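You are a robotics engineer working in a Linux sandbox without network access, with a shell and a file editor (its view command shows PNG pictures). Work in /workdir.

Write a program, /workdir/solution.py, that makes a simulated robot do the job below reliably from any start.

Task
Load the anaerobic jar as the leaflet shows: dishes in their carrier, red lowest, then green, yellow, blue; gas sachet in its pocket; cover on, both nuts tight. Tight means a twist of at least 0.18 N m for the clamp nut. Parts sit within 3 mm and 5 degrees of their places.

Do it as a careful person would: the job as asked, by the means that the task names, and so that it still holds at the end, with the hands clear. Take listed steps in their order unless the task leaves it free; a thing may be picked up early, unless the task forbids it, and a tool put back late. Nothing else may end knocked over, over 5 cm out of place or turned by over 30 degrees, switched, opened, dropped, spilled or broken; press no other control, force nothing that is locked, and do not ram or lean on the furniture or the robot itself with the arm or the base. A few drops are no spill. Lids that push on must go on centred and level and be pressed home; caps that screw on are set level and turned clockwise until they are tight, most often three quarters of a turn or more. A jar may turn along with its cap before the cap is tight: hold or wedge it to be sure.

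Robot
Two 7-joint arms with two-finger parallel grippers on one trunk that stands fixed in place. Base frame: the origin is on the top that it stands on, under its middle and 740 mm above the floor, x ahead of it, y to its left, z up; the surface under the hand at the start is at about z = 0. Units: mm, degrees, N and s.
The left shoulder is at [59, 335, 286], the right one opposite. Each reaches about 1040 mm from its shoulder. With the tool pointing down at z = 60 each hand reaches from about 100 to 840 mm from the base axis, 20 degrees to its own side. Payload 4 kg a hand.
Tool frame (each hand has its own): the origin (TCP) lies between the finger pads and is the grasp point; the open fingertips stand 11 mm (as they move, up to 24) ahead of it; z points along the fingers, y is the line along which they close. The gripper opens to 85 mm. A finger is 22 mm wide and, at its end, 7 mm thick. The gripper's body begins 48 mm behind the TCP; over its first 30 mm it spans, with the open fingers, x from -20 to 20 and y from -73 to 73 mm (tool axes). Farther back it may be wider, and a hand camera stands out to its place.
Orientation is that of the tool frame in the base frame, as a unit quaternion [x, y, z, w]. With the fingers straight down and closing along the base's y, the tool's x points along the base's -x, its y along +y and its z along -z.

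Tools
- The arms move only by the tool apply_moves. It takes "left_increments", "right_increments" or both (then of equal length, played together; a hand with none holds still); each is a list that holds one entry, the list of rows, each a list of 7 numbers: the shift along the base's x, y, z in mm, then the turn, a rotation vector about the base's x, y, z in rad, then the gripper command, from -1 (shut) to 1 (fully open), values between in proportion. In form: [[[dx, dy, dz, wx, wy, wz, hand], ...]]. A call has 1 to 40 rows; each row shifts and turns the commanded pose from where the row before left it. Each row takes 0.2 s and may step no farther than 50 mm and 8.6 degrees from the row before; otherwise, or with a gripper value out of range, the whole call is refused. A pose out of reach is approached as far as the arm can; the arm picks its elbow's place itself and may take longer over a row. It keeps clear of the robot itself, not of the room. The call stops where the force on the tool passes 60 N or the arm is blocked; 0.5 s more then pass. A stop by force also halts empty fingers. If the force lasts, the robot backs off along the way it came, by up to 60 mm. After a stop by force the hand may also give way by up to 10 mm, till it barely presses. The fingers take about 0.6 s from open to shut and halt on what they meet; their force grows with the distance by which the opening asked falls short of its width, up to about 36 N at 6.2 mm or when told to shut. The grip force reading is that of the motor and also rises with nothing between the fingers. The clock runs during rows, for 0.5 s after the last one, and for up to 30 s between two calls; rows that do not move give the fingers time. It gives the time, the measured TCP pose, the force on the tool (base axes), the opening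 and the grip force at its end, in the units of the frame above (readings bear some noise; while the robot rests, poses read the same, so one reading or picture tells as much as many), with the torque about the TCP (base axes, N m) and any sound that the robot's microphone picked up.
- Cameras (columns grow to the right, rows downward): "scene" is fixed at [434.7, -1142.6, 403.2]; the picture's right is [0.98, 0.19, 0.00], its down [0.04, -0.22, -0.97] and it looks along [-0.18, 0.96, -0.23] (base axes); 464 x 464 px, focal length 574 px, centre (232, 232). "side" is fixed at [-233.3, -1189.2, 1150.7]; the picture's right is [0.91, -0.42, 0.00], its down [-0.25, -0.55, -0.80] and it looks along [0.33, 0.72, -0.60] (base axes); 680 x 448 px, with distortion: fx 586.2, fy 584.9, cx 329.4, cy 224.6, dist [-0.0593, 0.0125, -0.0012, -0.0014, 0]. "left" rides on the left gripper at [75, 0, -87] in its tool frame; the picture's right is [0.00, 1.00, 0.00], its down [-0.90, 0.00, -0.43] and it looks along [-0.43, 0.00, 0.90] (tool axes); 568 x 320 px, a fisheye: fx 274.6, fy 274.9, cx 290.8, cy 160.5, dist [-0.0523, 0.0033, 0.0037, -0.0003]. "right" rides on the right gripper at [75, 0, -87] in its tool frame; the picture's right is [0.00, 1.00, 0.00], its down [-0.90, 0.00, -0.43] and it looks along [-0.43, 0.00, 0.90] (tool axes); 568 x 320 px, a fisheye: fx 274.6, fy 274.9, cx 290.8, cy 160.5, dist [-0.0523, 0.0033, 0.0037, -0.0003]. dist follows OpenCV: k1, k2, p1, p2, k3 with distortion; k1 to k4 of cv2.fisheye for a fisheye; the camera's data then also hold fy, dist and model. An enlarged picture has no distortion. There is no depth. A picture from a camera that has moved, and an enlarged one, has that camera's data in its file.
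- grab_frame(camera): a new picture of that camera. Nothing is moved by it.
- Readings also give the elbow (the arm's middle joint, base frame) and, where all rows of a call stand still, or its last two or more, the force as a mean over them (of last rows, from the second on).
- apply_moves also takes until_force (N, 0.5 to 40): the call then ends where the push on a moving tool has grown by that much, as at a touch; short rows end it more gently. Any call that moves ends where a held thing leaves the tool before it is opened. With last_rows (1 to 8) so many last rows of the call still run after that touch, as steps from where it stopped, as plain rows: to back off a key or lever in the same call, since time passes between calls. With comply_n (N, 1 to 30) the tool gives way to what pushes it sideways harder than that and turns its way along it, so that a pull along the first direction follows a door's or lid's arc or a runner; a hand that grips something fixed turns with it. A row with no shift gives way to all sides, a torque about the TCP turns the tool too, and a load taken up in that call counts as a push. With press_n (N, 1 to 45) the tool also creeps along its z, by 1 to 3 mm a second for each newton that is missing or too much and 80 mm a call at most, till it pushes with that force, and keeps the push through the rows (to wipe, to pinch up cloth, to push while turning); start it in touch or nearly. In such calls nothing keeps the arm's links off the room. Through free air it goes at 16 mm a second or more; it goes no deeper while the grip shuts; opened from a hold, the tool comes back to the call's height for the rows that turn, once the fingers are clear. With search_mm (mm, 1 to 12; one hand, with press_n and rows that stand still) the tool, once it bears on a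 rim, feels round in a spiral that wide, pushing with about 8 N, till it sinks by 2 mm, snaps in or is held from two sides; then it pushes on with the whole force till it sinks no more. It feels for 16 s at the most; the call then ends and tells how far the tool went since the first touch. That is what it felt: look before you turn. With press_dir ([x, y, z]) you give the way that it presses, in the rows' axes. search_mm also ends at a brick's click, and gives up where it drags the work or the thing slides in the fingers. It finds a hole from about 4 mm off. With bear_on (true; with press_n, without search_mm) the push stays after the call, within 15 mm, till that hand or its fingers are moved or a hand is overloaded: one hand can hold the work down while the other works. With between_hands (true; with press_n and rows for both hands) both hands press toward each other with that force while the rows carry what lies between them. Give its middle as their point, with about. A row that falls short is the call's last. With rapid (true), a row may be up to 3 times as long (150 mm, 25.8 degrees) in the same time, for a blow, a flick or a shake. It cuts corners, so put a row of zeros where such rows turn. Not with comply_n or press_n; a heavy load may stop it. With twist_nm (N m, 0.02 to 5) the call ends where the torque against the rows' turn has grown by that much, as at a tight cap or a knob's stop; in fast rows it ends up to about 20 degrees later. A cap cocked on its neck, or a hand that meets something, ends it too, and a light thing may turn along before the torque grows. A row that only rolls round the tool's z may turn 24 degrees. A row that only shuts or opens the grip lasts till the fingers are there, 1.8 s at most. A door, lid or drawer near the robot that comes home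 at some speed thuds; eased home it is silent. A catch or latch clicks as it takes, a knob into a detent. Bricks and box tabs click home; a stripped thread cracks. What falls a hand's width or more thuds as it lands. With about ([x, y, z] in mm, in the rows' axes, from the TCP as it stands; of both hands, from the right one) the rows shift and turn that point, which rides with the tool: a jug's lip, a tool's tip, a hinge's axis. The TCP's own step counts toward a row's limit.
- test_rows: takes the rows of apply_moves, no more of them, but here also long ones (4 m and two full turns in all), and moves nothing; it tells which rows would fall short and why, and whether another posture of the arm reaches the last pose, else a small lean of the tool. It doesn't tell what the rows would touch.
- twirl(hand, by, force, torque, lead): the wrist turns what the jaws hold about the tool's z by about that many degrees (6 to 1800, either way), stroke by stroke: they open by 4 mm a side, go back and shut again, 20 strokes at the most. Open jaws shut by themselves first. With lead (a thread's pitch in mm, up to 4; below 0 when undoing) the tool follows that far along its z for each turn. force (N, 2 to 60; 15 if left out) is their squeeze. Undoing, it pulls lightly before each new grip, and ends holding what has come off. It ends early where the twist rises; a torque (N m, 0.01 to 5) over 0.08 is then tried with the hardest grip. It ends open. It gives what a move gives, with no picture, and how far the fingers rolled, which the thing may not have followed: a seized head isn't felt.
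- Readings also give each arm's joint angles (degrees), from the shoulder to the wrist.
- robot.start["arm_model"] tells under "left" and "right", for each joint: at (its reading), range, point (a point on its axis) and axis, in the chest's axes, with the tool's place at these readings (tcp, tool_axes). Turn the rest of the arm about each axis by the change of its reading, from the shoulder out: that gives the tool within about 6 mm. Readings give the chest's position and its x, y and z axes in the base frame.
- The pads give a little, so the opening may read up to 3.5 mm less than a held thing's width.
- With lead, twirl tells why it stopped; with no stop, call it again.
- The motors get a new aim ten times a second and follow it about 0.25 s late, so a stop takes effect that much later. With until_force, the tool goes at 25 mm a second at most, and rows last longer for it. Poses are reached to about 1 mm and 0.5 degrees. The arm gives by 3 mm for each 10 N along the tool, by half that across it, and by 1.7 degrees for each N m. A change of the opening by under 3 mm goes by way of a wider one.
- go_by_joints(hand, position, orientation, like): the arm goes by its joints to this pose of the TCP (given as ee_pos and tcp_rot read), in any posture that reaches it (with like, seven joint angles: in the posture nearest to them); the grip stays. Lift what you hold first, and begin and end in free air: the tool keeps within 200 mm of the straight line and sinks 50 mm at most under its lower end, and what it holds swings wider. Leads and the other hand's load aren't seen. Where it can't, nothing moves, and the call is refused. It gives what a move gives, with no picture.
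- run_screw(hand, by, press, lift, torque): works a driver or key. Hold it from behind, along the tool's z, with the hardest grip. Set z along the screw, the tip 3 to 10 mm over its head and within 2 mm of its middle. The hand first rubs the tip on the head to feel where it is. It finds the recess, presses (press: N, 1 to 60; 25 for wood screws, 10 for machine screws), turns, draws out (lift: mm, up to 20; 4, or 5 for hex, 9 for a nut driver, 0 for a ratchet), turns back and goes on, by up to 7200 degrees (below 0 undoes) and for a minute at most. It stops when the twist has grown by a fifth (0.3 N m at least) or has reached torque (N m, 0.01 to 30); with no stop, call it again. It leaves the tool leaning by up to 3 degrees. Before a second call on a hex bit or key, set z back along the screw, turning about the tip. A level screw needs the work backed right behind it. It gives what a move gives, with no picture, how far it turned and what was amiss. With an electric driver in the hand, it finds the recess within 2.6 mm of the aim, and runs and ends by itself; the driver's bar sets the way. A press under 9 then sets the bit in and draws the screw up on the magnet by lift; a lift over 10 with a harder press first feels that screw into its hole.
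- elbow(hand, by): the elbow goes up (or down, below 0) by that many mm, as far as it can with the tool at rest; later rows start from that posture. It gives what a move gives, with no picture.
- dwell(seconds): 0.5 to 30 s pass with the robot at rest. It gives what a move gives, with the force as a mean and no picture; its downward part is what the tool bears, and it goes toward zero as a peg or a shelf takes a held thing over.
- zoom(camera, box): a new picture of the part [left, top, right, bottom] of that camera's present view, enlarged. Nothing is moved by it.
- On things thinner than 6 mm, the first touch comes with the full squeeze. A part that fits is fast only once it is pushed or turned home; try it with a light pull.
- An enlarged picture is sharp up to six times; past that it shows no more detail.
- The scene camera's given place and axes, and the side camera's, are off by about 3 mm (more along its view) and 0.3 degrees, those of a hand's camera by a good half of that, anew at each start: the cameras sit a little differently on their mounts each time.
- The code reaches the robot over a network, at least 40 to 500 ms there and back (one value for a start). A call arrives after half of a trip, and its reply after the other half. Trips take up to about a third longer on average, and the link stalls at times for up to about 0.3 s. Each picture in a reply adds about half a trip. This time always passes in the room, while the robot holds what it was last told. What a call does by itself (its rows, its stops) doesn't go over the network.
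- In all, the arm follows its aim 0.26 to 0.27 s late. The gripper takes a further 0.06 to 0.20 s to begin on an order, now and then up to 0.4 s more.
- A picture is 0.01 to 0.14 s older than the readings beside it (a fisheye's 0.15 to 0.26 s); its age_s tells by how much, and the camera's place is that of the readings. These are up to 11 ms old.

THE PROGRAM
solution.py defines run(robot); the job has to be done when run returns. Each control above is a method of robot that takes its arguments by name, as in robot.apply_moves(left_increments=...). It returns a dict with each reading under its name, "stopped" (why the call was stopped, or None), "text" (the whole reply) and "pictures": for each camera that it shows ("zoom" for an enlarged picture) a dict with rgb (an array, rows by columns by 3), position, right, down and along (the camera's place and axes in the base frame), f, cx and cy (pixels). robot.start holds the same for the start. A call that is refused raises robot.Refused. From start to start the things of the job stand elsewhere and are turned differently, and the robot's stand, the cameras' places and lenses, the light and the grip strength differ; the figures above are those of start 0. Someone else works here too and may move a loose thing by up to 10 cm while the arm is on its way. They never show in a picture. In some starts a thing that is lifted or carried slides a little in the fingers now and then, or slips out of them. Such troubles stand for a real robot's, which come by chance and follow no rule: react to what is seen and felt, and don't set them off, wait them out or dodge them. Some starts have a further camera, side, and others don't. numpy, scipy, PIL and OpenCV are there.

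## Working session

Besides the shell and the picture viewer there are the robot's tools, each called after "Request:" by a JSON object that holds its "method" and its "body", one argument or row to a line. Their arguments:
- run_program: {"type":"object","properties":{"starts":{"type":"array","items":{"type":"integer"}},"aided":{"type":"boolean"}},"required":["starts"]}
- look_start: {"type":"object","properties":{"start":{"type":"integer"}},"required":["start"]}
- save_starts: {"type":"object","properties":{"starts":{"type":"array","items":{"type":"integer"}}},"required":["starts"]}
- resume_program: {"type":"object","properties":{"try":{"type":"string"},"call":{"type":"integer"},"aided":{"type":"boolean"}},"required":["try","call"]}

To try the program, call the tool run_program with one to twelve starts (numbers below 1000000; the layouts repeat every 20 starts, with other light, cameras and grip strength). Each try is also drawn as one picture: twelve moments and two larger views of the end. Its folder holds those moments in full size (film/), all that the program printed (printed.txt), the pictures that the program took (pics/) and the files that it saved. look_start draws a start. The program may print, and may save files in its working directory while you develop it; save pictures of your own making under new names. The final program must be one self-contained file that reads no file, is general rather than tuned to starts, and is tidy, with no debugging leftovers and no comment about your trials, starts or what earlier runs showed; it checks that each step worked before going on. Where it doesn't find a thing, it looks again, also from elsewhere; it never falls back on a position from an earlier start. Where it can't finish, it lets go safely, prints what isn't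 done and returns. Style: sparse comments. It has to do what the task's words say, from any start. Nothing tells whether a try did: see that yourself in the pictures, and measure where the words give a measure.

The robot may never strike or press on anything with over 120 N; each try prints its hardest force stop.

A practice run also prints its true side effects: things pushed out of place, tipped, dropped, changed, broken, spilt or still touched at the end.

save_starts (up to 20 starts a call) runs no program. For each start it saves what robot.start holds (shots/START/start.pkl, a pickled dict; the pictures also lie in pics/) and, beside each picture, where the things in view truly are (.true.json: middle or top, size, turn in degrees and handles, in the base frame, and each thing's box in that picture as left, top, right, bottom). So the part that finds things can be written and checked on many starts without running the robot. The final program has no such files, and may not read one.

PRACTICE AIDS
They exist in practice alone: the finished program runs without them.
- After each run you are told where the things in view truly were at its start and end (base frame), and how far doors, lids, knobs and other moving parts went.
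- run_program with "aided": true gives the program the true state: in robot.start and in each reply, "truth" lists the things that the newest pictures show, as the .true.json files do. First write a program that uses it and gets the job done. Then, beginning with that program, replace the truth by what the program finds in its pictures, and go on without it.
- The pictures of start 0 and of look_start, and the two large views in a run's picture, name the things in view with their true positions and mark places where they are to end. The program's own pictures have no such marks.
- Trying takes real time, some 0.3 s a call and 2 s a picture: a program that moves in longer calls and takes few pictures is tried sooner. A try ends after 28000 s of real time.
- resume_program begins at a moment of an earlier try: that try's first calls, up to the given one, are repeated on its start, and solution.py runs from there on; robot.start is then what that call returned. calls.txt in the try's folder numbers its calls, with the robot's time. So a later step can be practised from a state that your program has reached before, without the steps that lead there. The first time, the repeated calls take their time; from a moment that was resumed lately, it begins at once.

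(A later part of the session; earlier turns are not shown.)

```bash
cd /workdir/dev; cat parts/20_view.py parts/30_parts.py
```

```text
# ---------------------------------------------------------------- pictures and edge fitting

CAMERA_AT = np.array([75.0, 0.0, -87.0])
ANY, LIGHTER, DARKER = np.zeros(3), np.ones(3) / 3, -np.ones(3) / 3
REDDER = np.array([0.7, -0.4, -0.3])


def tip_ahead(opening):
    """How far the fingertips stand ahead of the TCP."""
    return np.sqrt(57.5 ** 2 - (opening / 2 - 5.7) ** 2) - 33.0


def hand_boxes(opening):
    """The hand as boxes (low corner, high corner) in the tool frame, the fingers' six first."""
    half, tip = opening / 2, tip_ahead(opening)
    finger = [((-11, half, tip - 38), (11, half + 7, tip)),
              ((-11, half + 7, tip - 42), (11, half + 14, tip - 8)),
              ((-20, min(half, 15), -85), (20, half + 31, tip - 38))]
    mirrored = [((low[0], -high[1], low[2]), (high[0], -low[1], high[2])) for low, high in finger]
    return [*finger, *mirrored,
            ((-20, -70, -90), (20, 70, -62)), ((66, -17, -114), (102, 17, -78)), ((38, -10, -126), (70, 10, -100)),
            ((-54, -18, -118), (-22, 18, -79)), ((-38, -38, -140), (38, 38, -97)), ((30, -46, -163), (80, 46, -138)),
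            ((-45, -45, -350), (45, 45, -140))]


def box_points(low, high, spacing):
    axes = [np.linspace(a, b, int(np.ceil((b - a) / spacing)) + 1) for a, b in zip(low, high)]
    return np.stack(np.meshgrid(*axes, indexing="ij"), -1).reshape(-1, 3)


def shift(change):
    """The small motion (x, y, z, and a rotation vector) as a pose."""
    pose = turn(change[3:])
    pose[:3, 3] = change[:3]
    return pose


class View:
    """A picture from a hand's camera; mount is that camera's offset from its given place."""

    def __init__(self, picture, mount, tool_pose, opening):
        self.rgb = np.asarray(picture["rgb"], np.float32)
        self.mount, self.tool = mount, tool_pose
        self.given = place(*picture["position"])
        self.given[:3, :3] = np.column_stack([picture[k] for k in ("right", "down", "along")])
        self.focal = np.array([picture["f"], picture.get("fy", picture["f"])])
        self.centre = np.array([picture["cx"], picture["cy"]])
        self.fisheye = np.array(picture["dist"]) if picture.get("model") == "fisheye" else None
        self.clear = np.ones(self.rgb.shape[:2], np.uint8)
        if self.fisheye is not None:
            self.clear[:] = 0
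            cv2.circle(self.clear, (self.rgb.shape[1] // 2, self.rgb.shape[0] // 2), self.rgb.shape[1] // 2 - 8, 1, -1)
        for low, high in hand_boxes(opening)[:6]:
            self.hide(carry(tool_pose, box_points(np.subtract(low, 1.5), np.add(high, 1.5), 12)))

    @property
    def camera(self):
        return self.given @ shift(self.mount)

    def hide(self, points):
        pixels = np.clip(self.project(points), -5000, 5000).astype(np.int32)
        cv2.fillConvexPoly(self.clear, cv2.convexHull(pixels), 0)

    def project(self, points, mount=None):
        camera = self.camera if mount is None else self.given @ shift(mount)
        local = (points - camera[:3, 3]) @ camera[:3, :3]
        if self.fisheye is None:
            scale = 1 / np.maximum(local[..., 2], 1.0)
        else:
            off = np.hypot(local[..., 0], local[..., 1]) + 1e-9
            angle = np.arctan2(off, local[..., 2])
            scale = angle * np.polyval([*self.fisheye[::-1], 1], np.minimum(angle, 1.5) ** 2) / off
        return self.centre + self.focal * local[..., :2] * scale[..., None]

    def sample(self, pixels, image=None):
        image = self.rgb if image is None else image
        flat = pixels.reshape(-1, 2).astype(np.float32)
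        padded = np.zeros((-(-len(flat) // 1024) * 1024, 2), np.float32)
        padded[:len(flat)] = flat
        values = cv2.remap(image, padded.reshape(-1, 1024, 2), None, cv2.INTER_LINEAR)
        return values.reshape(len(padded), -1)[:len(flat)].reshape(pixels.shape[:-1] + image.shape[2:])

    def sees(self, pixels):
        return self.sample(pixels, self.clear) > 0


def arc(radius, z, centre=(0, 0), start=0.0, end=360.0, spacing=3.0):
    """Edge points as rows of position, outward normal and tangent."""
    count = max(4, int(radius * np.radians(end - start) / spacing))
    angle = np.radians(start + (np.arange(count) + 0.5) * (end - start) / count)
    c, s, zero = np.cos(angle), np.sin(angle), np.zeros(count)
    return np.column_stack([centre[0] + radius * c, centre[1] + radius * s, zero + z, c, s, zero, -s, c, zero])


def line(start, end, normal, spacing=2.0):
    start, end = np.array(start, float), np.array(end, float)
    count = max(2, int(np.linalg.norm(end - start) / spacing))
    points = start + (np.arange(count)[:, None] + 0.5) / count * (end - start)
    return np.column_stack([points, np.tile([*unit(np.array(normal, float)), *unit(end - start)], (count, 1))])


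def rectangle(x0, x1, y0, y1, z, inset=1.0, spacing=2.0):
    return np.vstack([line((x0 + inset, y0, z), (x1 - inset, y0, z), (0, -1, 0), spacing),
                      line((x0 + inset, y1, z), (x1 - inset, y1, z), (0, 1, 0), spacing),
                      line((x0, y0 + inset, z), (x0, y1 - inset, z), (-1, 0, 0), spacing),
                      line((x1, y0 + inset, z), (x1, y1 - inset, z), (1, 0, 0), spacing)])


def facing(edges, eye):
    return np.sum((eye - edges[:, :3]) * edges[:, 3:6], axis=1) > 0


def far_side(edges, eye):
    return edges[~facing(edges, eye)]


def near_side(edges, eye):
    return edges[facing(edges, eye)]


def outline(top, foot_z, eye):
    """The ends of an upright prism's silhouette, given its top edge."""
    near, top, foot = facing(top, eye), top.copy(), top.copy()
    top[:, 5], foot[:, 5], foot[:, 2] = 1, -1, foot_z
    return np.vstack([top[near != (eye[2] > top[0, 2])], foot[near != (eye[2] < foot_z)]])


def flanks(centre, radius, low, high, eye, spacing=3.0):
    """The two silhouette lines of an upright cylinder."""
    way = eye[:2] - centre
    half = np.arccos(min(1.0, radius / (np.linalg.norm(way) + 1e-9)))
    lines = []
    for angle in np.arctan2(way[1], way[0]) + np.array([half, -half]):
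        normal = np.array([np.cos(angle), np.sin(angle)])
        foot = centre + radius * normal
        lines.append(line((*foot, low), (*foot, high), (*normal, 0), spacing))
    return np.vstack(lines)


def half_turned(edges):
    return np.vstack([edges, edges * np.tile([-1, -1, 1], 3)])


def marked(*groups):
    """Joins (edges, colour step going outward) pairs into one table."""
    return np.vstack([np.column_stack([edges, np.tile(step, (len(edges), 1))]) for edges, step in groups])


def drawn(view, shape, pose):
    """The shape's edges that the view can show: table, pixels, pixel normals and pixels per mm."""
    edges = shape(carry(inverse(pose), view.camera[:3, 3]))
    pixels, outer, ahead = (view.project(carry(pose, edges[:, :3] + step))
                            for step in (0, 0.2 * edges[:, 3:6], 0.2 * edges[:, 6:9]))
    normals = unit((ahead - pixels)[:, ::-1] * [1, -1])
    normals *= np.sign(np.sum(normals * (outer - pixels), axis=1))[:, None]
    scale = view.focal[0] / np.linalg.norm(carry(pose, edges[:, :3]) - view.camera[:3, 3], axis=1)
    keep = view.sees(pixels + 3 * normals) & view.sees(pixels - 3 * normals)
    return edges[keep], pixels[keep], normals[keep], scale[keep]


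def contrast(inner, outer, expected):
    """The colour step across an edge against the local brightness, counted only the expected way."""
    step = (outer - inner) / ((inner + outer).mean(-1, keepdims=True) / 2 + 25)
    return np.where(expected.any(-1), np.sum(step * expected, -1), np.linalg.norm(step, axis=-1) / np.sqrt(3))


def trace(view, shape, pose, within):
    """Looks across each edge, within so many mm, for where the picture has it."""
    edges, pixels, normals, scale = drawn(view, shape, pose)
    if len(edges) < 8:
        raise Trouble("too little of the part is in view")
    span = np.maximum(within * scale, 2.0)
    along = np.linspace(-1, 1, 41)
    probes = pixels[:, None] + (span[:, None] * along)[..., None] * normals[:, None]
    gap = np.maximum(1.0, span / 16)[:, None, None] * normals[:, None]
    image = cv2.GaussianBlur(view.rgb, (0, 0), 0.8)
    inner, outer = view.sample(probes - gap, image), view.sample(probes + gap, image)
    level = (inner + outer).mean((1, 2), keepdims=True) / 2 + 25
    step, expected = (outer - inner) / level, edges[:, None, 9:]
    response = np.where(expected.any(-1), np.sum(step * expected, -1), np.linalg.norm(step, axis=-1) / np.sqrt(3))
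    peaks = response * (response >= ndimage.maximum_filter1d(response, 3, axis=1))
    best = 1 + np.argmax((np.sqrt(np.maximum(peaks, 0)) * (1 - 0.6 * along ** 2))[:, 1:-1], axis=1)
    before, here, after = (response[np.arange(len(best)), best + k] for k in (-1, 0, 1))
    fine = np.clip((before - after) / (2 * np.minimum(before - 2 * here + after, -1e-9)), -0.5, 0.5)
    found = pixels + ((along[best] + fine / 20) * span)[:, None] * normals
    return edges[:, :3], found, normals / scale[:, None], ramp(here, 0.012, 0.06) * (here >= np.maximum(before, after))


FLAT, LEVEL, FREE = (0, 1, 5), (0, 1, 2, 5), (0, 1, 2, 3, 4, 5)
COARSE, FINE = (3.0, 1.5, 0.8, 0.6), (0.8, 0.5, 0.4)


def fit(views, shape, pose, free=FLAT, ranges=COARSE, mounts=False, stiffness=0.02):
    """Moves the pose (and the camera's mount, if asked) onto the pictures' edges.

    Returns the pose and the share of the shape's edges that were found in their place.
    """
    free = list(free)
    for within in ranges:
        traces = [trace(view, shape, pose, within) for view in views]

        def moved(values):
            change = np.zeros(6)
            change[free] = values[:len(free)]
            return pose @ shift(change)

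        def misses(values):
            mount, trial = values[len(free):] if mounts else None, moved(values)
            return np.concatenate([np.sum((view.project(carry(trial, points), mount) - found) * normals, axis=1)
                                   for view, (points, found, normals, _) in zip(views, traces)])

        strength = np.concatenate([entry[3] for entry in traces])
        values = np.r_[np.zeros(len(free)), views[0].mount if mounts else []]
        prior = np.r_[np.full(len(free), stiffness), [0.3, 0.3, 0.3, 3, 3, 3] if mounts else []]
        slopes = np.column_stack([(misses(values + 0.01 * step) - misses(values)) / 0.01 for step in np.eye(len(values))])
        for width in within * np.array([1.0, 0.5, 0.3, 0.25, 0.25]):
            miss = misses(values)
            weighted = slopes.T * (strength / (1 + (miss / width) ** 2) ** 2)
            values = values - np.linalg.solve(weighted @ slopes + np.diag(prior ** 2), weighted @ miss + prior ** 2 * values)
        share = float(np.mean(strength * (np.abs(misses(values)) < 0.45)))
        pose = moved(values)
        if mounts:
            views[0].mount[:] = values[len(free):]
    return pose, share


def search(view, shape, pose, radius, yaws, step):
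    """The best few places for the shape within a radius of the pose, the best first."""
    offsets = box_points((-radius, -radius, 0), (radius, radius, 0), step)
    offsets = offsets[np.linalg.norm(offsets, axis=1) <= radius + 0.1]
    per_mm = view.focal[0] / np.linalg.norm(pose[:3, 3] - view.camera[:3, 3])
    image = cv2.GaussianBlur(view.rgb, (0, 0), max(0.7, 0.3 * step * per_mm))
    found = []
    for yaw in yaws:
        trial = pose @ place(yaw=yaw)
        edges, _, normals, scale = drawn(view, shape, trial)
        if len(edges) < 8:
            continue
        some = slice(None, None, len(edges) // 160 + 1)
        edges, gap = edges[some], (normals * np.maximum(0.6 * step * scale, 1.0)[:, None])[some]
        pixels = view.project(carry(trial, edges[:, :3]) + offsets[:, None])
        response = contrast(view.sample(pixels - gap, image), view.sample(pixels + gap, image), edges[:, 9:])
        scores = np.mean(np.tanh(response / 0.12) * view.sees(pixels - gap) * view.sees(pixels + gap), axis=1)
        found += [(scores[k], place(*offsets[k]) @ trial) for k in np.argsort(-scores)[:12]]
    best = []
    for _, trial in sorted(found, key=lambda entry: -entry[0]):
        if all(apart(trial, other) > 1.6 * step or abs(wrap(yaw_of(trial) - yaw_of(other))) > 12 for other in best):
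            best.append(trial)
    return best[:3]


# ---------------------------------------------------------------- the parts

STUD_X, STUD_TOP, RIM, SEAT_Y, POCKET_Y, JAR_FLOOR = 83.0, 138.0, 118.0, -14.2, 39.0, 8.0
DISH_RADIUS, DISH_HEIGHT, TRAY, SACHET_FOOT, COVER_PLATE = 28.5, 15.0, 3.0, 5.0, 9.0
YELLOWER = np.array([0.5, 0.0, -0.5])
TINTS = {"red": (0.7, -0.35, -0.35), "green": (-0.6, 0.7, -0.1), "yellow": (0.4, 0.3, -0.7), "blue": (-0.65, -0.05, 0.7)}


def jar_edges(eye):
    studs = np.vstack([flanks(np.array([x, 0.0]), 3.0, 122, STUD_TOP - 1.5, eye) for x in (STUD_X, -STUD_X)])
    lug = np.vstack([line((74, 12, 115.5), (92, 12, 115.5), (0, 1, 0)), line((74, -12, 115.5), (92, -12, 115.5), (0, -1, 0)),
                     line((94, -10, 115.5), (94, 10, 115.5), (1, 0, 0))])
    return marked((arc(64.9, RIM, spacing=5), REDDER), (arc(67.8, RIM, spacing=5), -REDDER),
                  (outline(half_turned(lug), 110, eye), LIGHTER), (studs, ANY),
                  (far_side(arc(39.4, 13.5, (0, SEAT_Y)), eye), DARKER),
                  (far_side(rectangle(-25, 25, 30.5, 47.6, 60), eye), DARKER))


def cover_edges(eye, ears=(STUD_X, -STUD_X)):
    groups = [(half_turned(arc(72, COVER_PLATE, start=16, end=164, spacing=4)), ANY),
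              (far_side(arc(13.9, 34, spacing=2.5), eye), LIGHTER),
              (near_side(half_turned(arc(6.7, 11.5, (0, 52), spacing=1.5)), eye), -YELLOWER)]
    for x in ears:
        heading = 0 if x > 0 else 180
        groups += [(arc(11.8, COVER_PLATE, (x, 0), heading - 75, heading + 75, 1.5), ANY),
                   (near_side(arc(3.8, COVER_PLATE, (x, 0), spacing=1), eye), LIGHTER)]
    return marked(*groups)


def carrier_edges(eye):
    rods = np.vstack([flanks(np.array([x, -18.0]), 1.95, 10, 62, eye) for x in (26, -26)])
    return marked((arc(33.9, 2.5, start=110, end=430), ANY), (rods, ANY),
                  (outline(rectangle(-10.6, 10.6, 29.7, 40.6, 99, 2, 1), 79.5, eye), LIGHTER))


def dish_edges(tint, eye):
    band = arc(28.45, 12.05, spacing=2.5)
    return marked((outline(band, 3.2, eye), -tint), (near_side(band, eye)[::2], ANY),
                  (rectangle(-15, 15, -16.5, -5.5, 15.4, 1, 1.3), -tint))


def sachet_edges(eye, lowest=0.0):
    face = 3.3 * np.sign(eye[1])
    bands = [line((-16, face, z), (16, face, z), (0, 0, way)) for z, way in ((88.7, 1), (80, -1), (15.2, 1), (6.55, -1))
             if z > lowest and abs(eye[1]) > 15]
    sides = [flanks(np.array(corner), 2.0, max(lowest, 4), 90, eye)
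             for corner in itertools.product((17.9, -17.9), (1.05, -1.05))]
    sides = [side[(side[:, 3:5] * corner >= 0).all(1)] for side, corner in zip(sides, itertools.product((1, -1), (1, -1)))]
    ends = outline(rectangle(-19.5, 19.5, -3.55, 3.55, 94.7, 2, 1), 1.2, eye)
    return marked((ends[ends[:, 2] > lowest], ANY), (np.vstack(sides), ANY), *[(band, -YELLOWER) for band in bands])


def nut_edges(eye):
    angles = np.radians(np.arange(25) * 15)
    corners = np.column_stack([np.cos(angles), np.sin(angles)]) * np.where(np.arange(25) % 2, 12.55, 13.65)[:, None]
    star = np.vstack([line((*a, 16.3), (*b, 16.3), (b[1] - a[1], a[0] - b[0], 0), 1.2) for a, b in zip(corners, corners[1:])])
    groups, rise = [(outline(star, 6.1, eye), -REDDER)], unit(eye - [0, 0, 8])[2]
    if rise > 0.45:
        groups.append((arc(3.37, 16.8, spacing=0.7), LIGHTER))
    if abs(rise) < 0.7:
        groups.append((flanks(np.zeros(2), 13.4, 7, 15.5, eye, 0.8), -REDDER))
    if rise < 0.3:
        boss = arc(7.7, 0.1, spacing=1.2)
        groups += [(boss, ANY), (arc(4.3, 0, spacing=0.9), LIGHTER)] if rise < -0.3 else [(near_side(boss, eye), ANY)]
    return marked(*groups)


def stud_edges(eye):
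    sides = [flanks(np.zeros(2), 2.97, 1, 8.5, eye, 1.0)] if np.hypot(*eye[:2]) > 12 else []
    return marked((np.vstack([*sides, arc(1.96, 10.5, spacing=0.6), far_side(arc(2.97, 9, spacing=0.6), eye)]), ANY))


def moved_edges(shape, offset, eye):
    edges = shape(carry(inverse(offset), eye))
    edges[:, :9] = (edges[:, :9].reshape(-1, 3, 3) @ offset[:3, :3].T).reshape(-1, 9)
    edges[:, :3] += offset[:3, 3]
    return edges


def past_stack(edges, top, eye):
    """The edges that a stack of dishes of this height does not hide."""
    points = edges[:, :3]
    shares = np.clip((top - points[:, 2:]) / (eye[2] - points[:, 2:]), 0, 1) * np.linspace(0.1, 1, 8)
    rays = points[:, None, :2] + shares[..., None] * (eye - points)[:, None, :2]
    return edges[(np.linalg.norm(rays, axis=2) > DISH_RADIUS + 0.5).all(1)]


def drum(radius, top, centre=(0, 0), inner=0.0):
    """Points on the side and the top of an upright cylinder or tube."""
    side = [arc(radius, z, centre, spacing=7)[:, :3] for z in np.arange(top, 0, -12)]
    return np.vstack(side + [arc(r, top, centre, spacing=7)[:, :3] for r in np.arange(inner, radius, 10)])


def block(half_x, y0, y1, z0, z1):
    return box_points((-half_x, y0, z0), (half_x, y1, z1), 8)


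class Grip:
    """The tool's pose on a part, from the point where the fingertips come to lie."""

    def __init__(self, tips, yaw, pitch, width, cost=0.0):
        x, y, z = tips
        lift = 11 * abs(np.sin(np.radians(pitch))) if z < 10 else 0.0
        self.pose = tool(x, y, z + lift, yaw, pitch) @ place(z=-tip_ahead(width))
        self.width, self.pitch, self.cost = width, pitch, cost + abs(pitch) / 150

    def moved(self, by):
        grip = copy.copy(self)
        grip.pose = by @ self.pose
        return grip


class Kind:
    """A sort of part.

    edges: what close pictures show of it; solid: points on its surface; period: the turn after which it
    looks the same; signs: rings (shade, z, inner and outer radius, bad and good share) that wide pictures show.
    """

    lie = np.eye(4)

    def __init__(self, edges, solid, period, signs=(), grips=()):
        self.edges, self.solid, self.period, self.signs, self.grips = edges, np.vstack(solid), period, signs, grips
        self.radius, self.height = np.linalg.norm(self.solid[:, :2], axis=1).max(), self.solid[:, 2].max()


class Fallen(Kind):
    """A sort of part that has tumbled to the pose lie; a quarter turn about y leaves it as the kind righted."""

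    def __init__(self, upright, lie, righted, period, signs, width, tips_x):
        grips = [Grip((0, 0, 1.5), yaw, pitch, width) for yaw in (0, 180) for pitch in PITCHES]
        super().__init__(functools.partial(moved_edges, upright.edges, lie), [carry(lie, upright.solid)], period, signs, grips)
        self.lie, self.righted, self.quarter = lie, righted, lie @ inverse(righted.lie)
        self.tipping = [Grip((tips_x + 11 * np.cos(np.radians(pitch)), 0, 1.5), yaw, pitch, width, -0.3)
                        for yaw, pitch in ((0, 55), (180, -35))]


PITCHES = (0, 14, -14, 28, -28)
STUDS = [(STUD_X, 0), (-STUD_X, 0)]
JAR = Kind(jar_edges, [drum(72, RIM, inner=58), *[drum(13, 116, at) for at in STUDS],
                       *[drum(3, STUD_TOP, at) for at in STUDS]], 360,
           [("red", RIM, 64, 69, 0.05, 0.5), ("red", RIM, 50, 58, 0.25, 0), ("plain", JAR_FLOOR, 0, 55, 0, 0.5)])
CARRIER = Kind(carrier_edges, [drum(34, TRAY), drum(1.8, 65, (26, -17.8)), drum(1.8, 65, (-26, -17.8)),
                               block(6, 29.5, 32.5, 0, 80), block(10.5, 29.7, 40.4, 80, 100)], 360,
               [("plain", TRAY, 0, 32, 0.3, 1), ("dark", TRAY, 0, 30, 0.9, 0.2), ("bench", 0, 39, 47, 0.2, 0.9),
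                ("dark", 92, 29, 41, -0.02, 0.06)],
               [Grip((0, 35, 82), yaw, pitch, 11) for yaw in (0, 180) for pitch in PITCHES]
               + [Grip((0, 35, 82), yaw, pitch, 21, 0.45) for yaw in (90, -90) for pitch in PITCHES])
DISH_GRIPS = ([Grip((0, 6, 4), yaw, 0, 57) for yaw in (90, -90)]
              + [Grip((0, 0, 4), yaw, pitch, 57, 0.05) for yaw in range(0, 360, 30) for pitch in PITCHES])
DISHES = {colour: Kind(functools.partial(dish_edges, np.array(tint)), [drum(DISH_RADIUS, DISH_HEIGHT)], 360,
                       [(colour, 13, 0, 27, 0.03, 0.9), ("bench", 13, 36, 44, 0.1, 0.9)], DISH_GRIPS)
          for colour, tint in TINTS.items()}
SACHET = Kind(sachet_edges, [block(20, -4, 4, 0, 95)], 180,
              [("bench", 70, 0, 6, 0.7, 0.1), ("bench", 25, 0, 6, 0.7, 0.1), ("bench", 0, 26, 40, 0.3, 0.8)],
              [Grip((0, -6, 83), yaw, pitch, 40) for yaw in (90, -90) for pitch in PITCHES])
FLAT_SACHET = Fallen(SACHET, place(-47.5, 0, 3.8) @ turn([0, 90, 0]) @ place(yaw=90), SACHET, 360,
                     [("bench", 8, 0, 18, 0.5, 0.05), ("bench", 8, 28, 44, 0.95, 0.65), ("bench", 8, 53, 62, 0.6, 0.95)], 40, 12)
SACHET_TITLE = box_points((19, -12, 8), (27, 12, 8), 1)
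STAND = Kind(None, [block(35, -25, 25, 0, 4), block(26, -10, 10, 4, 30)], 180,
             [("dark", 4, 0, 28, 0.1, 0.7), ("bench", 0, 48, 58, 0.2, 0.9)])
COVER = Kind(cover_edges, [drum(72, COVER_PLATE), drum(14, 36), drum(7, 21, (0, 52)), drum(7, 21, (0, -52)),
                           *[drum(12, COVER_PLATE, at) for at in STUDS]], 180,
             [("plain", COVER_PLATE, 20, 68, 0.4, 1), ("dark", 30, 0, 12, 0, 0.7), ("bench", COVER_PLATE, 80, 90, 0, 0.9)],
             [Grip((0, 0, 14), side + off, pitch, 28, abs(off) / 300) for side in (90, -90) for off in (0, 25, -25)
              for pitch in PITCHES[:3]])
STUD = Kind(stud_edges, [drum(3, 11)], 360)
NUT = Kind(nut_edges, [drum(13, 17)], 30, [("red", 15, 0, 12, 0.1, 0.9), ("bench", 15, 19, 28, 0.1, 0.8)],
           [Grip((0, 0, 6), yaw, pitch, 25) for yaw in range(15, 360, 30) for pitch in PITCHES])
NUT_ON_SIDE = Fallen(NUT, place(-8.4, 0, 13) @ turn([0, 90, 0]) @ place(yaw=15), NUT, 360, NUT.signs, 25, -6.9)
NUT_ON_HEAD = Fallen(NUT, place(z=16.5) @ turn([0, 180, 0]) @ place(yaw=15), NUT_ON_SIDE, 30, NUT.signs, 25, -11.5)
NUT_SEAT, NUT_GRIP, NUT_OPENING, LAST_STROKE = RIM + COVER_PLATE, NUT.grips[0].pose[2, 3], 36.0, 80.0


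class Part:
    """A thing of the job; it rides with its holder, which is another part, an arm or None for the bench."""

    def __init__(self, name, *kinds):
        self.name, self.kinds, self.kind, self.holder, self.offset = name, kinds, kinds[0], None, None
        self.grip, self.lost, self.seated, self.handled, self.failures = None, True, False, False, 0

    @property
    def guises(self):
        """The ways that it may lie."""
        return self.kinds if self.lost and self.handled else [self.kind]

    @property
    def pose(self):
        return self.offset if self.holder is None else self.holder.pose @ self.offset

    def seen_at(self, pose):
        self.offset = pose if self.holder is None else inverse(self.holder.pose) @ pose

    def pass_to(self, holder):
        pose, self.holder = self.pose, holder
        self.seen_at(pose)

    def rides_on(self, other):
        return self is other or self.holder is other or (isinstance(self.holder, Part) and self.holder.rides_on(other))

    def root(self):
        return self.holder.root() if isinstance(self.holder, Part) else self

    def twins(self, pose):
        return [pose @ place(yaw=yaw) for yaw in range(0, 360, self.kind.period)]


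class Berth:
    """Where a part belongs: its seats in the receiver, and how far above them its guides begin."""

    def __init__(self, part, receiver, seats, grips, mouth, push):
        self.part, self.receiver, self.seats, self.grips, self.mouth, self.push = part, receiver, seats, grips, mouth, push

    def miss(self):
        """The part's pose against the nearest seat."""
        return min((inverse(seat) @ self.part.offset for seat in self.seats), key=lambda pose: np.linalg.norm(pose[:3, 3]))

    def is_met(self):
        miss = self.miss()
        note("seated", self.part.name, miss)  #dev
        return bool(np.linalg.norm(miss[:2, 3]) < 2.8 and abs(wrap(yaw_of(miss), self.part.kind.period)) < 4.5)
```

```bash
cd /workdir/dev; cat parts/40_arm.py parts/45_survey.py parts/50_plan.py
```

```text
# ---------------------------------------------------------------- arms

FULL_OPENING, STRIDE, SPIN = 85.0, 45.0, 8.4


class Arm:
    def __init__(self, link, side):
        self.link, self.side = link, side
        self.outward = 1 if side == "left" else -1
        model = link.reply["arm_model"][side]
        joints = np.array(model["point"]) + link.reply["chest position"]
        self.shoulder = np.array([*joints[0, :2], joints[1, 2]])
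        self.upper = np.linalg.norm(joints[3] - self.shoulder)
        self.fore = np.linalg.norm(joints[5] - joints[3])
        self.hand = np.linalg.norm(np.subtract(model["tcp"], model["point"][5]))
        self.mount = np.zeros(6)
        self.grip = 1.0
        self.first_view = View(link.reply["pictures"][side], self.mount, self.pose, self.opening)
        self.rest = tool(280, 400 * self.outward, 400, 90 * self.outward)
        self.calibrated = False

    def reading(self, name):
        return np.array(self.link.state[f"{self.side}_{name}"], float)

    @property
    def pose(self):
        pose = place(*self.reading("ee_pos"))
        pose[:3, :3] = Rotation.from_quat(self.reading("tcp_rot")).as_matrix()
        return pose

    @property
    def opening(self):
        return float(self.reading("width"))

    @property
    def twist(self):
        """The torque against a clockwise turn."""
        return float(self.reading("wrist_torque")[2])

    def posture(self, pose):
        """With the elbow up: the elbow and wrist points; the angles of shoulder, elbow, wrist and roll."""
        axis = pose[:3, 2]
        wrist = pose[:3, 3] - self.hand * axis
        dx, dy, dz = wrist - self.shoulder
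        out = np.hypot(dx, dy) + 1e-9
        cosine = (out ** 2 + dz ** 2 - self.upper ** 2 - self.fore ** 2) / (2 * self.upper * self.fore)
        bend = np.arccos(np.clip(cosine, -1, 1))
        lean = np.arctan2(out, dz) - np.arctan2(self.fore * np.sin(bend), self.upper + self.fore * np.cos(bend))
        elbow = self.shoulder + self.upper * np.array([np.sin(lean) * dx / out, np.sin(lean) * dy / out, np.cos(lean)])
        fore = unit(wrist - elbow)
        across = np.array([-dy, dx, 0.0]) / out
        hinge = np.cross(fore, axis)
        hinge = hinge * np.sign(hinge @ across) + 0.05 * across
        roll = np.arctan2(hinge @ pose[:3, 0], -hinge @ pose[:3, 1])
        flex = np.arccos(np.clip(fore @ axis, -1, 1))
        return elbow, wrist, *np.degrees([lean, bend, flex, roll])

    def skeleton(self, pose):
        """Points along the middle of the arm and the hand, and out to the camera."""
        elbow, wrist = self.posture(pose)[:2]
        palm, camera = carry(pose, [(0, 0, -70), (60, 0, -110)])
        return np.vstack([np.linspace(a, b, 8) for a, b in ((camera, palm), (palm, wrist), (wrist, elbow))])

    def roll(self, pose):
        return self.posture(pose)[-1]

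    def leeway(self, pose):
        """From 0 (too near to the other hand at rest) to 1."""
        points = carry(pose, [(0, 0, -100), (0, 0, -self.hand)])[:, :2]
        return ramp(np.linalg.norm(points - self.rest[:2, 3] * [1, -1], axis=1).min(), 195, 250)

    def reach(self, pose):
        """From 0 (out of reach) to 1 (all joints well inside their ranges)."""
        _, wrist, _, bend, flex, roll = self.posture(pose)
        out = wrist[:2] - self.shoulder[:2]
        bearing = np.degrees(np.arctan2(out[1], out[0])) * self.outward
        return float(min(ramp(bend, 143.5, 137), ramp(bend, 18, 40), ramp(flex, 114, 102), ramp(abs(roll), 170, 115),
                         ramp(np.linalg.norm(out), 150, 220), ramp(bearing, -125, -105), ramp(bearing, 75, 50), self.leeway(pose)))

    def poise(self, pose):
        """For a steep pose, from 0 (the wrist would flip, or the elbow swing out towards the room) to 1."""
        elbow, wrist = self.posture(pose)[:2]
        across = unit(np.cross([0, 0, 1], wrist - self.shoulder))
        inward = np.cross(unit(wrist - elbow), pose[:3, 2]) @ across
        return min(ramp(inward, 0.2, 0.5), ramp(pose[:3, 2] @ across * self.outward, -0.3, 0.0))

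    def drawn_in(self, pose):
        """The pose brought in towards the shoulder, clear of the far side of the bench."""
        out = pose[:2, 3] - self.shoulder[:2]
        return place(*(-unit(out) * max(0.0, np.linalg.norm(out) - 420))) @ pose

    def sweep(self, start, end):
        """Poses from start to end round the arm's base, the wrist rolling the way that it can."""
        ends = []
        for pose in (start, end):
            x, y = pose[:2, 3] - self.shoulder[:2]
            lean = Rotation.from_matrix((inverse(tool(0, 0, 0, yaw_of(pose))) @ pose)[:3, :3]).as_rotvec(degrees=True)
            bearing = np.degrees(np.arctan2(y, x))
            roll = self.roll(pose)
            roll += wrap(yaw_of(pose) - bearing + 180 - roll)
            ends.append(np.array([np.hypot(x, y), bearing, pose[2, 3], roll + bearing - 180, *lean]))
        change = ends[1] - ends[0]
        length = np.linalg.norm([change[0], np.radians(change[1]) * max(ends[0][0], ends[1][0]), change[2]])
        count = int(max(length / STRIDE, np.linalg.norm(change[3:]) / SPIN) * 1.05) + 1
        poses = []
        for out, bearing, z, yaw, *lean in np.linspace(*ends, count + 1):
            x, y = self.shoulder[:2] + out * np.array([np.cos(np.radians(bearing)), np.sin(np.radians(bearing))])
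            poses.append(tool(x, y, z, yaw) @ turn(lean))
        return poses

    def rows(self, poses, step, spin):
        """Rows through the poses, slowing down at the ends and at corners."""
        poses = [self.pose, *poses]
        legs = [np.r_[b[:3, 3] - a[:3, 3], turn_between(a, b)] for a, b in zip(poses, poses[1:])]
        legs = [leg for leg in legs if np.abs(leg).max() > 0.02] or [np.zeros(6)]
        rows = []
        for before, leg, after in zip([None, *legs], legs, [*legs[1:], None]):
            size = max(np.linalg.norm(leg[:3]) / step, np.linalg.norm(leg[3:]) / spin)
            shares = np.ones(max(1, int(np.ceil(size))))
            if np.linalg.norm(leg[:3]) > 12 < step:
                if before is None or unit(before[:3]) @ unit(leg[:3]) < 0.7:
                    shares = np.r_[0.4, shares]
                if after is None or unit(after[:3]) @ unit(leg[:3]) < 0.7:
                    shares = np.r_[shares, 0.5, 0.2]
            rows += [np.r_[leg[:3], np.radians(leg[3:])] * share for share in shares / shares.sum()]
        return [[*map(float, row), self.grip] for row in rows]

    def still(self, count):
        return [[0.0] * 6 + [self.grip]] * count

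    def play(self, rows, **options):
        for first in range(0, len(rows), 40):
            reply = self.link.call("apply_moves", **{f"{self.side}_increments": [rows[first:first + 40]]}, **options)
            if reply["stopped"]:
                return reply["stopped"]
        return None

    def follow(self, poses, step=STRIDE, pause=0, **options):
        """Goes through the poses; returns why it stopped short, if it did."""
        return self.play(self.rows(poses, step, SPIN) + self.still(pause), **options)

    def can_follow(self, poses):
        rows = self.rows(poses[::-(len(poses) // 20 + 1)][::-1], 1e4, 1e4)
        return "every row is in reach" in self.link.call("test_rows", **{f"{self.side}_increments": [rows]})

    def settle(self, pose, within=0.5, tries=4):
        for _ in range(tries):
            off = pose[:3, 3] - self.pose[:3, 3]
            if np.linalg.norm(off * [1, 1, 0.5]) < within and np.linalg.norm(turn_between(self.pose, pose)) < 0.3:
                return
            self.follow([pose], step=10)

    def ask_opening(self, opening):
        self.grip = float(np.clip(2 * opening / FULL_OPENING - 1, -1, 1))

    def set_opening(self, opening):
        self.ask_opening(opening)
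        self.play(self.still(1))

    def spin(self, by, step, sink=0.0, **options):
        """Rolls the upright tool clockwise by so many degrees; returns why it stopped short, if it did."""
        count = max(1, int(np.ceil(abs(by) / step)))
        return self.play([[0.0, 0.0, -sink / count, 0.0, 0.0, -float(np.radians(by)) / count, self.grip]] * count, **options)

    def raise_elbow(self, slack):
        """Brings the elbow back up if it has swung aside, where it might meet the room."""
        off = self.reading("elbow") - self.posture(self.pose)[0]
        if np.linalg.norm(off) > slack and abs(self.roll(self.pose)) < 135:
            self.link.call("elbow", hand=self.side, by=200)
            note("   elbow", self.side, off, "->", self.reading("elbow") - self.posture(self.pose)[0], "roll", self.roll(self.pose))  #dev

    def unwind(self):
        """Goes to the rest pose by the joints, into the posture with the elbow up."""
        _, _, lean, bend, flex, roll = self.posture(self.rest)
        self.link.call("go_by_joints", hand=self.side, position=self.rest[:3, 3].tolist(),
                       orientation=Rotation.from_matrix(self.rest[:3, :3]).as_quat().tolist(),
                       like=[0.0, float(lean), 0.0, float(bend), 0.0, float(flex), float(-self.outward * roll)])


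class Link:
    """Passes calls to the robot and keeps its latest readings."""

    def __init__(self, robot):
        self.robot, self.reply, self.state = robot, robot.start, dict(robot.start)
        note.link = self  #dev

    def call(self, name, **arguments):
        try:
            self.reply = getattr(self.robot, name)(**arguments)
        except self.robot.Refused as refusal:
            raise Trouble(f"{name} was refused: {refusal}") from None
        self.state.update(self.reply)
        self.count = getattr(self, "count", 0) + 1  #dev
        self.shots = getattr(self, "shots", 0) + (name in ("zoom", "grab_frame"))  #dev
        if self.reply.get("stopped"): note("   STOP", name, self.reply["stopped"][:110])  #dev
        for k in self.reply:  #dev
            if "sound" in k or "heard" in k: note("   SOUND", k, self.reply[k])  #dev
        return self.reply


# ---------------------------------------------------------------- the bench from above

SHADES = ("bench", "red", "green", "yellow", "blue", "plain", "dark", "printed")
ROBOT_COLUMNS = [((0, 0), 45), ((60, 332), 55), ((60, -332), 55)]


def shades(view):
    """For each pixel, from 0 to 1, how much it has of each shade; colours are taken against the bench's."""
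    logs = np.log(cv2.GaussianBlur(view.rgb, (0, 0), 0.7) + 8)
    pixels = view.project(box_points((120, -400, 0), (520, 450, 0), 15))
    logs -= np.median(view.sample(pixels, logs)[view.sees(pixels)], axis=0)
    warm, cool, light = logs[..., 0] - logs[..., 1], logs[..., 2] - logs[..., 1], logs.mean(-1)
    colours = [ramp(np.hypot(warm, cool), 0.13, 0.08) * ramp(light, -1.1, -0.9),
               ramp(warm, 0.2, 0.4) * ramp(cool, -0.45, -0.3), ramp(warm, 0.05, -0.08) * ramp(cool, -0.12, -0.22),
               ramp(warm, 0.05, 0.15) * ramp(cool, -0.22, -0.4), ramp(cool, 0.05, 0.14)]
    plain = 1 - np.max(colours, axis=0)
    grain = cv2.GaussianBlur(np.abs(light - cv2.GaussianBlur(light, (0, 0), 3)), (0, 0), 6)
    return np.dstack([*colours, plain, plain * ramp(light, -0.3, -0.6), plain * ramp(grain, 0.02, 0.04)]).astype(np.float32)


class Chart:
    """Wide pictures of the bench, laid over each other at any height."""

    CELL = 3.0

    def __init__(self, views):
        self.layers = [(view, shades(view)) for view in views]
        self.cells = np.stack(np.mgrid[0:720:self.CELL, -540:630:self.CELL, 0:1], -1)[:, :, 0]
        self.levels = {}

    def votes(self, points):
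        """How many pictures show each point, and how many of them in each shade."""
        seen, total = 0, 0
        for view, image in self.layers:
            pixels = view.project(points)
            sees = view.sees(pixels)[..., None]
            seen, total = seen + sees, total + sees * view.sample(pixels, image)
        return seen, total

    def ring(self, shade, z, inner, outer):
        """Round every cell, the share of a ring at that height that has the shade."""
        if z not in self.levels:
            seen, total = self.votes(self.cells + [0, 0, z])
            self.levels[z] = total / np.maximum(seen, 1)
        reach = int(outer / self.CELL) + 1
        radius = np.hypot(*np.mgrid[-reach:reach + 1, -reach:reach + 1]) * self.CELL
        kernel = (radius >= inner) & (radius <= outer)
        return cv2.filter2D(self.levels[z][..., SHADES.index(shade)], -1, kernel / kernel.sum())

    def candidates(self, signs, lift=0.0):
        """Scores and places where the rings have the shares that the signs ask for, the best first."""
        score = np.prod([0.02 + ramp(self.ring(shade, z + lift, inner, outer), none, full)
                         for shade, z, inner, outer, none, full in signs], axis=0)
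        smooth = ndimage.gaussian_filter(score, 1.0)
        peaks = (smooth == ndimage.maximum_filter(smooth, 11)) & (score > 0.04)
        found = [(float(value), place(*cell)) for value, cell in zip(score[peaks], self.cells[peaks])]
        found = [entry for entry in found if all(apart(entry[1], place(*at)) > radius + 12 for at, radius in ROBOT_COLUMNS)]
        return sorted(found, key=lambda entry: -entry[0])

    def surroundings(self, parts):
        """Points on whatever else stands on the bench, as high as the pictures leave room for."""
        cells = self.cells[::3, ::3]
        heights = np.arange(0.0, 331, 15)
        seen, total = self.votes(cells[:, :, None] + heights[:, None] * [0, 0, 1])
        solid = np.cumprod(total[..., SHADES.index("bench")] < np.maximum(0.8, 0.3 * seen[..., 0]), axis=2)
        for part in parts:
            solid[np.linalg.norm(cells[..., :2] - part.pose[:2, 3], axis=-1) < part.kind.radius + 12] = 0
        solid[~ndimage.binary_opening(solid[..., 0], np.ones((2, 2)))] = 0
        patches = ndimage.label(solid[..., 0])[0]
        widths = 3 * self.CELL * np.sqrt(np.bincount(patches.ravel()))
        top = np.minimum(15.0 * solid.sum(2), 2.5 * widths[patches])

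        # A leaflet leans back from its lower edge.
        printed = total[:, :, 1, SHADES.index("printed")] / np.maximum(seen[:, :, 1, 0], 1) > 0.3
        wide = ndimage.uniform_filter(1.0 * (printed & (top > 0)), 9) > 0.62
        paper = ndimage.binary_dilation(wide, np.ones((3, 3)), iterations=9, mask=top > 0)
        inward = cells[:, :, None, :2] - unit(cells[:, :, None, :2]) * np.arange(0, 200, 9)[:, None]
        index = np.rint((inward - cells[0, 0, :2]) / (3 * self.CELL)).astype(int)
        depth = 9.0 * np.cumprod(top[index[..., 0], index[..., 1]] > 0, axis=2).sum(2)
        top = np.where(paper, np.minimum(top, 1.75 * depth), top)
        self.top, self.paper = top, paper  #dev

        lowest = ndimage.minimum_filter(top, 3)
        i, j, k = np.nonzero((heights <= top[..., None]) & (heights > lowest[..., None] - 15) & (top[..., None] > 0))
        return np.vstack([cells[i, j] + heights[k, None] * [0, 0, 1], *[drum(radius, 330, at) for at, radius in ROBOT_COLUMNS]])
# ---------------------------------------------------------------- planning

CRUISE = 150.0


class Scene:
    """What stands where, and which poses of the hands keep clear of it."""

    def __init__(self, arms):
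        self.arms = arms
        self.jar, self.carrier = Part("jar", JAR), Part("carrier", CARRIER)
        self.sachet, self.stand = Part("sachet", SACHET, FLAT_SACHET), Part("sachet stand", STAND)
        self.cover = Part("cover", COVER)
        self.dishes = [Part(f"{colour} dish", kind) for colour, kind in DISHES.items()]
        self.nuts = [Part(name, NUT, NUT_ON_SIDE, NUT_ON_HEAD) for name in ("first nut", "second nut")]
        self.parts = [self.jar, self.cover, *self.dishes, *self.nuts, self.carrier, self.stand, self.sachet]
        self.sachet.holder, self.sachet.offset, self.sachet.lost = self.stand, place(z=SACHET_FOOT), False
        self.surroundings = np.zeros((0, 3))
        heights = [TRAY + DISH_HEIGHT * k for k in range(len(self.dishes))]
        upright = [grip for grip in NUT.grips if grip.pitch == 0]
        self.berths = {berth.part: berth for berth in (
            *[Berth(dish, self.carrier, [place(z=z)], DISH_GRIPS[:2], 65 - z, 5) for dish, z in zip(self.dishes, heights)],
            Berth(self.carrier, self.jar, [place(0, SEAT_Y, JAR_FLOOR)], CARRIER.grips[:10], 7, 6),
            Berth(self.sachet, self.jar, [place(0, POCKET_Y, JAR_FLOOR)], SACHET.grips, 53, 8),
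            Berth(self.cover, self.jar, [place(z=RIM)], COVER.grips, STUD_TOP - RIM, 12),
            *[Berth(nut, self.jar, [place(x, 0, NUT_SEAT) for x, _ in STUDS], upright, STUD_TOP - NUT_SEAT, 3)
              for nut in self.nuts])}

    def free_seats(self, part):
        berth = self.berths[part]
        taken = [nut.offset for nut in self.nuts if nut.seated and nut is not part]
        return [seat for seat in berth.seats if all(apart(seat, offset) > 20 for offset in taken)]

    def goals(self, part):
        return [self.berths[part].receiver.pose @ seat for seat in self.free_seats(part)]

    def perches(self, part):
        """The holders and seats that the part may have fallen into from where it was last known."""
        if not part.handled:
            return []
        seats = [(self.berths[part].receiver, raised(seat, 5 * (part in self.nuts))) for seat in self.free_seats(part)]
        seats += [(self.stand, place(z=SACHET_FOOT))] * (part is self.sachet)
        return [(holder, seat) for holder, seat in seats if apart(holder.pose @ seat, part.pose) < 25]

    def riders(self, part):
        return [other for other in self.parts if other.holder is part]

    def placed(self):
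        """The parts that stand somewhere known and are in no hand."""
        return [part for part in self.parts if part.root().holder is None and part.root().offset is not None]

    def note_place(self, part, pose):
        if part.holder in (self.stand, self.carrier) and (part.holder.lost or part is self.sachet):
            part.holder.seen_at(place(*pose[:2, 3], part.holder.pose[2, 3], yaw_of(pose)))
        part.seen_at(pose)

    def signs(self, part):
        """The ways that the part may look from afar with what lies on it, and how far that is raised."""
        if part is self.stand:
            return [(STAND.signs + SACHET.signs[:len(self.riders(part))], 0.0)]
        tops = [other for other in self.riders(part) if other is self.cover or other in self.dishes]
        return [(tops[-1].kind.signs, tops[-1].offset[2, 3])] if tops else [(kind.signs, 0.0) for kind in part.guises]

    def held_by(self, arm):
        return next((part for part in self.parts if part.holder is arm), None)

    def shape(self, part):
        """The edges that the part shows as things stand."""
        if part is self.carrier and self.riders(part):
            top = self.riders(part)[-1]

            def edges(eye):
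                own = past_stack(carrier_edges(eye), top.offset[2, 3] + 12, eye)
                return np.vstack([own, moved_edges(top.kind.edges, top.offset, eye)]) if top.seated else own
            return edges
        if part is self.jar and self.cover.holder is part:
            nuts = [nut for nut in self.nuts if nut.seated]
            ears = [x for x, _ in STUDS if all(nut.offset[0, 3] * x < 0 for nut in nuts)]

            def edges(eye):
                cover = moved_edges(functools.partial(cover_edges, ears=ears), place(z=RIM), eye)
                return np.vstack([cover, *[moved_edges(nut_edges, nut.offset, eye)[::3] for nut in nuts]])
            return edges
        if part is self.sachet and isinstance(part.holder, Part):
            return functools.partial(sachet_edges, lowest=30 if part.holder is self.stand else 60)
        return part.kind.edges

    def obstacles(self, arm=None, without=None, close=None):
        """Points, each with the margin to keep from it; the hand may come right up to the part called close."""
        groups = [(self.surroundings, 12.0)]
        for part in self.placed():
            if not (without and part.rides_on(without)):
                groups.append((carry(part.pose, part.kind.solid), 1.0 if close and part.rides_on(close) else 6.0))
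        for other in self.arms:
            if arm and other is not arm:
                groups.append((carry(other.rest, np.vstack([box_points(*box, 30) for box in hand_boxes(60)])), 35.0))
        return np.vstack([np.column_stack([points, np.full(len(points), margin)]) for points, margin in groups])


def clearance(pose, opening, obstacles, load=None):
    """The least room round the hand and its load, beyond the margins."""
    local = (obstacles[:, :3] - pose[:3, 3]) @ pose[:3, :3]
    near = np.hypot(local[:, 0], local[:, 1]) < 165
    boxes = hand_boxes(opening)
    if load:
        points = carry(load.offset, load.kind.solid)
        boxes.append((points.min(0), points.max(0)))
    low, high = np.array(boxes).transpose(1, 0, 2)[:, :, None]
    outside = np.maximum(low - local[near], local[near] - high)
    distance = np.linalg.norm(np.maximum(outside, 0), axis=2) + np.minimum(outside.max(2), 0)
    return float(np.min(distance - obstacles[near, 3], initial=25.0))


def rate(arm, pose, opening, obstacles, load=None):
    """How good a working pose is, up to 1; at 0 or below it cannot be used."""
    reach = min(arm.reach(pose), arm.reach(at_height(pose, max(pose[2, 3], CRUISE + 30))))
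    if reach <= 0:
        return -1.0
    room = clearance(pose, opening, obstacles, load)
    return 0.2 + 0.65 * reach + 0.15 * ramp(room, 0, 15) if room > 0 else -1.0


def is_barred(arm, pose, barred):
    return any(arm is other and apart(pose, bad) < 15 and np.linalg.norm(turn_between(pose, bad)) < 10 for other, bad in barred)


def last_stroke(middle):
    """The first, middle and last pose that a tightening stroke may take."""
    return [middle @ place(yaw=way * (LAST_STROKE / 2 + 5)) for way in (-1, 0, 1)]


def pair_hands(scene, nut, barred):
    """The arm that turns the nut and its pose mid-stroke; the arm that holds the cover down and its pose."""
    obstacles, cover = scene.obstacles(close=scene.jar), scene.cover.pose
    spots = [spot for spot in arc(50, COVER_PLATE, spacing=26)[:, :3] if apart(cover @ place(*spot), nut.pose) > 95]
    presses = [cover @ Grip(spot, yaw, pitch, 0).pose for spot in spots for yaw in range(0, 360, 30) for pitch in (-20, -35)]
    grips = [tool(*nut.pose[:2, 3], NUT_SEAT + NUT_GRIP, yaw) for yaw in range(0, 360, 30)]
    best, score = None, 0.0
    for arm, helper in itertools.permutations(scene.arms):
        holds = [(rate(helper, raised(press, 3), 0, obstacles), press, cKDTree(helper.skeleton(press)))
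                 for press in presses if not is_barred(helper, press, barred)]
        for grip in (grip for grip in grips if not is_barred(arm, grip, barred)):
            stroke = last_stroke(grip)
            ease = min(rate(arm, pose, NUT_OPENING, obstacles) for pose in stroke)
            body = np.vstack([arm.skeleton(pose) for pose in stroke])
            for hold, press, other in (entry for entry in holds if min(ease, entry[0]) > 0):
                gap = ramp(other.query(body)[0].min(), 135, 190)
                worth = min(ease, hold, gap) + 0.1 * (ease + hold + gap)
                if worth > score and gap > 0:
                    best, score = (arm, grip, helper, press), worth
                    pair_hands.info = np.round([ease, hold, gap], 2)  #dev
    if best is None:
        raise Cramped(f"the hands have no room to tighten the {nut.name}")
    note("pair_hands", pair_hands.info)  #dev
    return best


class Move:
    def __init__(self, score, arm=None, grip=None, source=None, goal=None):
        self.score, self.arm, self.grip, self.source, self.goal = score, arm, grip, source, goal


class Planner:
    """Chooses the arm and the grip for a move, and a stop on the bench where no single grip does it."""

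    def __init__(self, scene, part, receiver=None, barred=()):
        self.scene, self.part, self.barred = scene, part, barred
        self.loose = {arm: scene.obstacles(arm, part, part.holder) for arm in scene.arms}
        self.tight = {arm: scene.obstacles(arm, part, receiver) for arm in scene.arms}
        self.known = {}

    def rated(self, arm, pose, opening, obstacles):
        if is_barred(arm, pose, self.barred):
            return -1.0
        key = (arm.side, opening, obstacles is self.loose, *np.round(pose[:3].ravel(), 2))
            poise = arm.poise(pose) if is_steep(pose) else 1.0
            self.known[key] = min(rate(arm, pose, opening, obstacles[arm]), 0.4 + 0.6 * poise) if poise else -1.0

    def takes(self, source, grips):
        for arm, grip, twin in itertools.product(self.scene.arms, grips, self.part.twins(source)):
            score = self.rated(arm, twin @ grip.pose, grip.width + 18, self.loose)
            if score > 0:
                yield Move(score, arm, grip, twin)

    def ends(self, goals, grips):
        """The arms and grips that can set the part down, each with the goal that suits it best."""
        options = [max((Move(self.rated(arm, goal @ grip.pose, grip.width + 6, self.tight), arm, grip, goal=goal)
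                        for goal in goals), key=lambda move: move.score, default=Move(-1.0))
                   for arm in self.scene.arms for grip in grips]
        return [option for option in options if option.score > 0]

    def direct(self, source, ends):
        moves = [Move(-1.0)]
        for end, twin in itertools.product(ends, self.part.twins(source)):
            score = self.rated(end.arm, twin @ end.grip.pose, end.grip.width + 18, self.loose)
            if score > 0:
                worth = min(score, end.score) + 0.1 * (score + end.score - 2) - end.grip.cost
                moves.append(Move(worth, end.arm, end.grip, twin, end.goal))
        return max(moves, key=lambda move: move.score)

    def free_spots(self):
        """Poses on the bench with room round them, the handiest first."""
        obstacles = self.scene.obstacles(without=self.part)
        spots = box_points((160, -300, 0), (560, 400, 0), 20)[:, :2]
        room = cKDTree(obstacles[:, :2]).query(spots)[0] - self.part.kind.radius
        worth = np.minimum(room, 70) - np.linalg.norm(spots - self.part.pose[:2, 3], axis=1) / 15
        chosen = []
        for k in np.argsort(-worth):
            if room[k] > 25 and all(np.linalg.norm(spots[k] - other) > 55 for other in chosen):
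                chosen.append(spots[k])
        return [place(x, y, 0, yaw) for x, y in chosen[:16] for yaw in range(0, 360, 30)]

    def by_way_of(self, onward, takes=None):
        """The best move to a free spot, given how well things go on from there."""
        source = self.part.pose
        if takes is None:
            takes = sorted(self.takes(source, self.part.kind.grips), key=lambda move: move.grip.cost - move.score)
        takes = [move for arm in self.scene.arms for move in [take for take in takes if take.arm is arm][:4]]
        best = Move(-1.0)
        for spot in self.free_spots():
            ahead = onward(spot)
            for take in takes if ahead > best.score else ():
                there = self.rated(take.arm, spot @ take.grip.pose, take.grip.width + 10, self.loose)
                first = min(take.score, there) - take.grip.cost
                score = min(first, ahead) + 0.1 * (first + ahead - 2) - apart(spot, source) / 4000
                if min(there, ahead) > 0 and score > best.score:
                    best = Move(score, take.arm, take.grip, take.source, spot)
        return best
```

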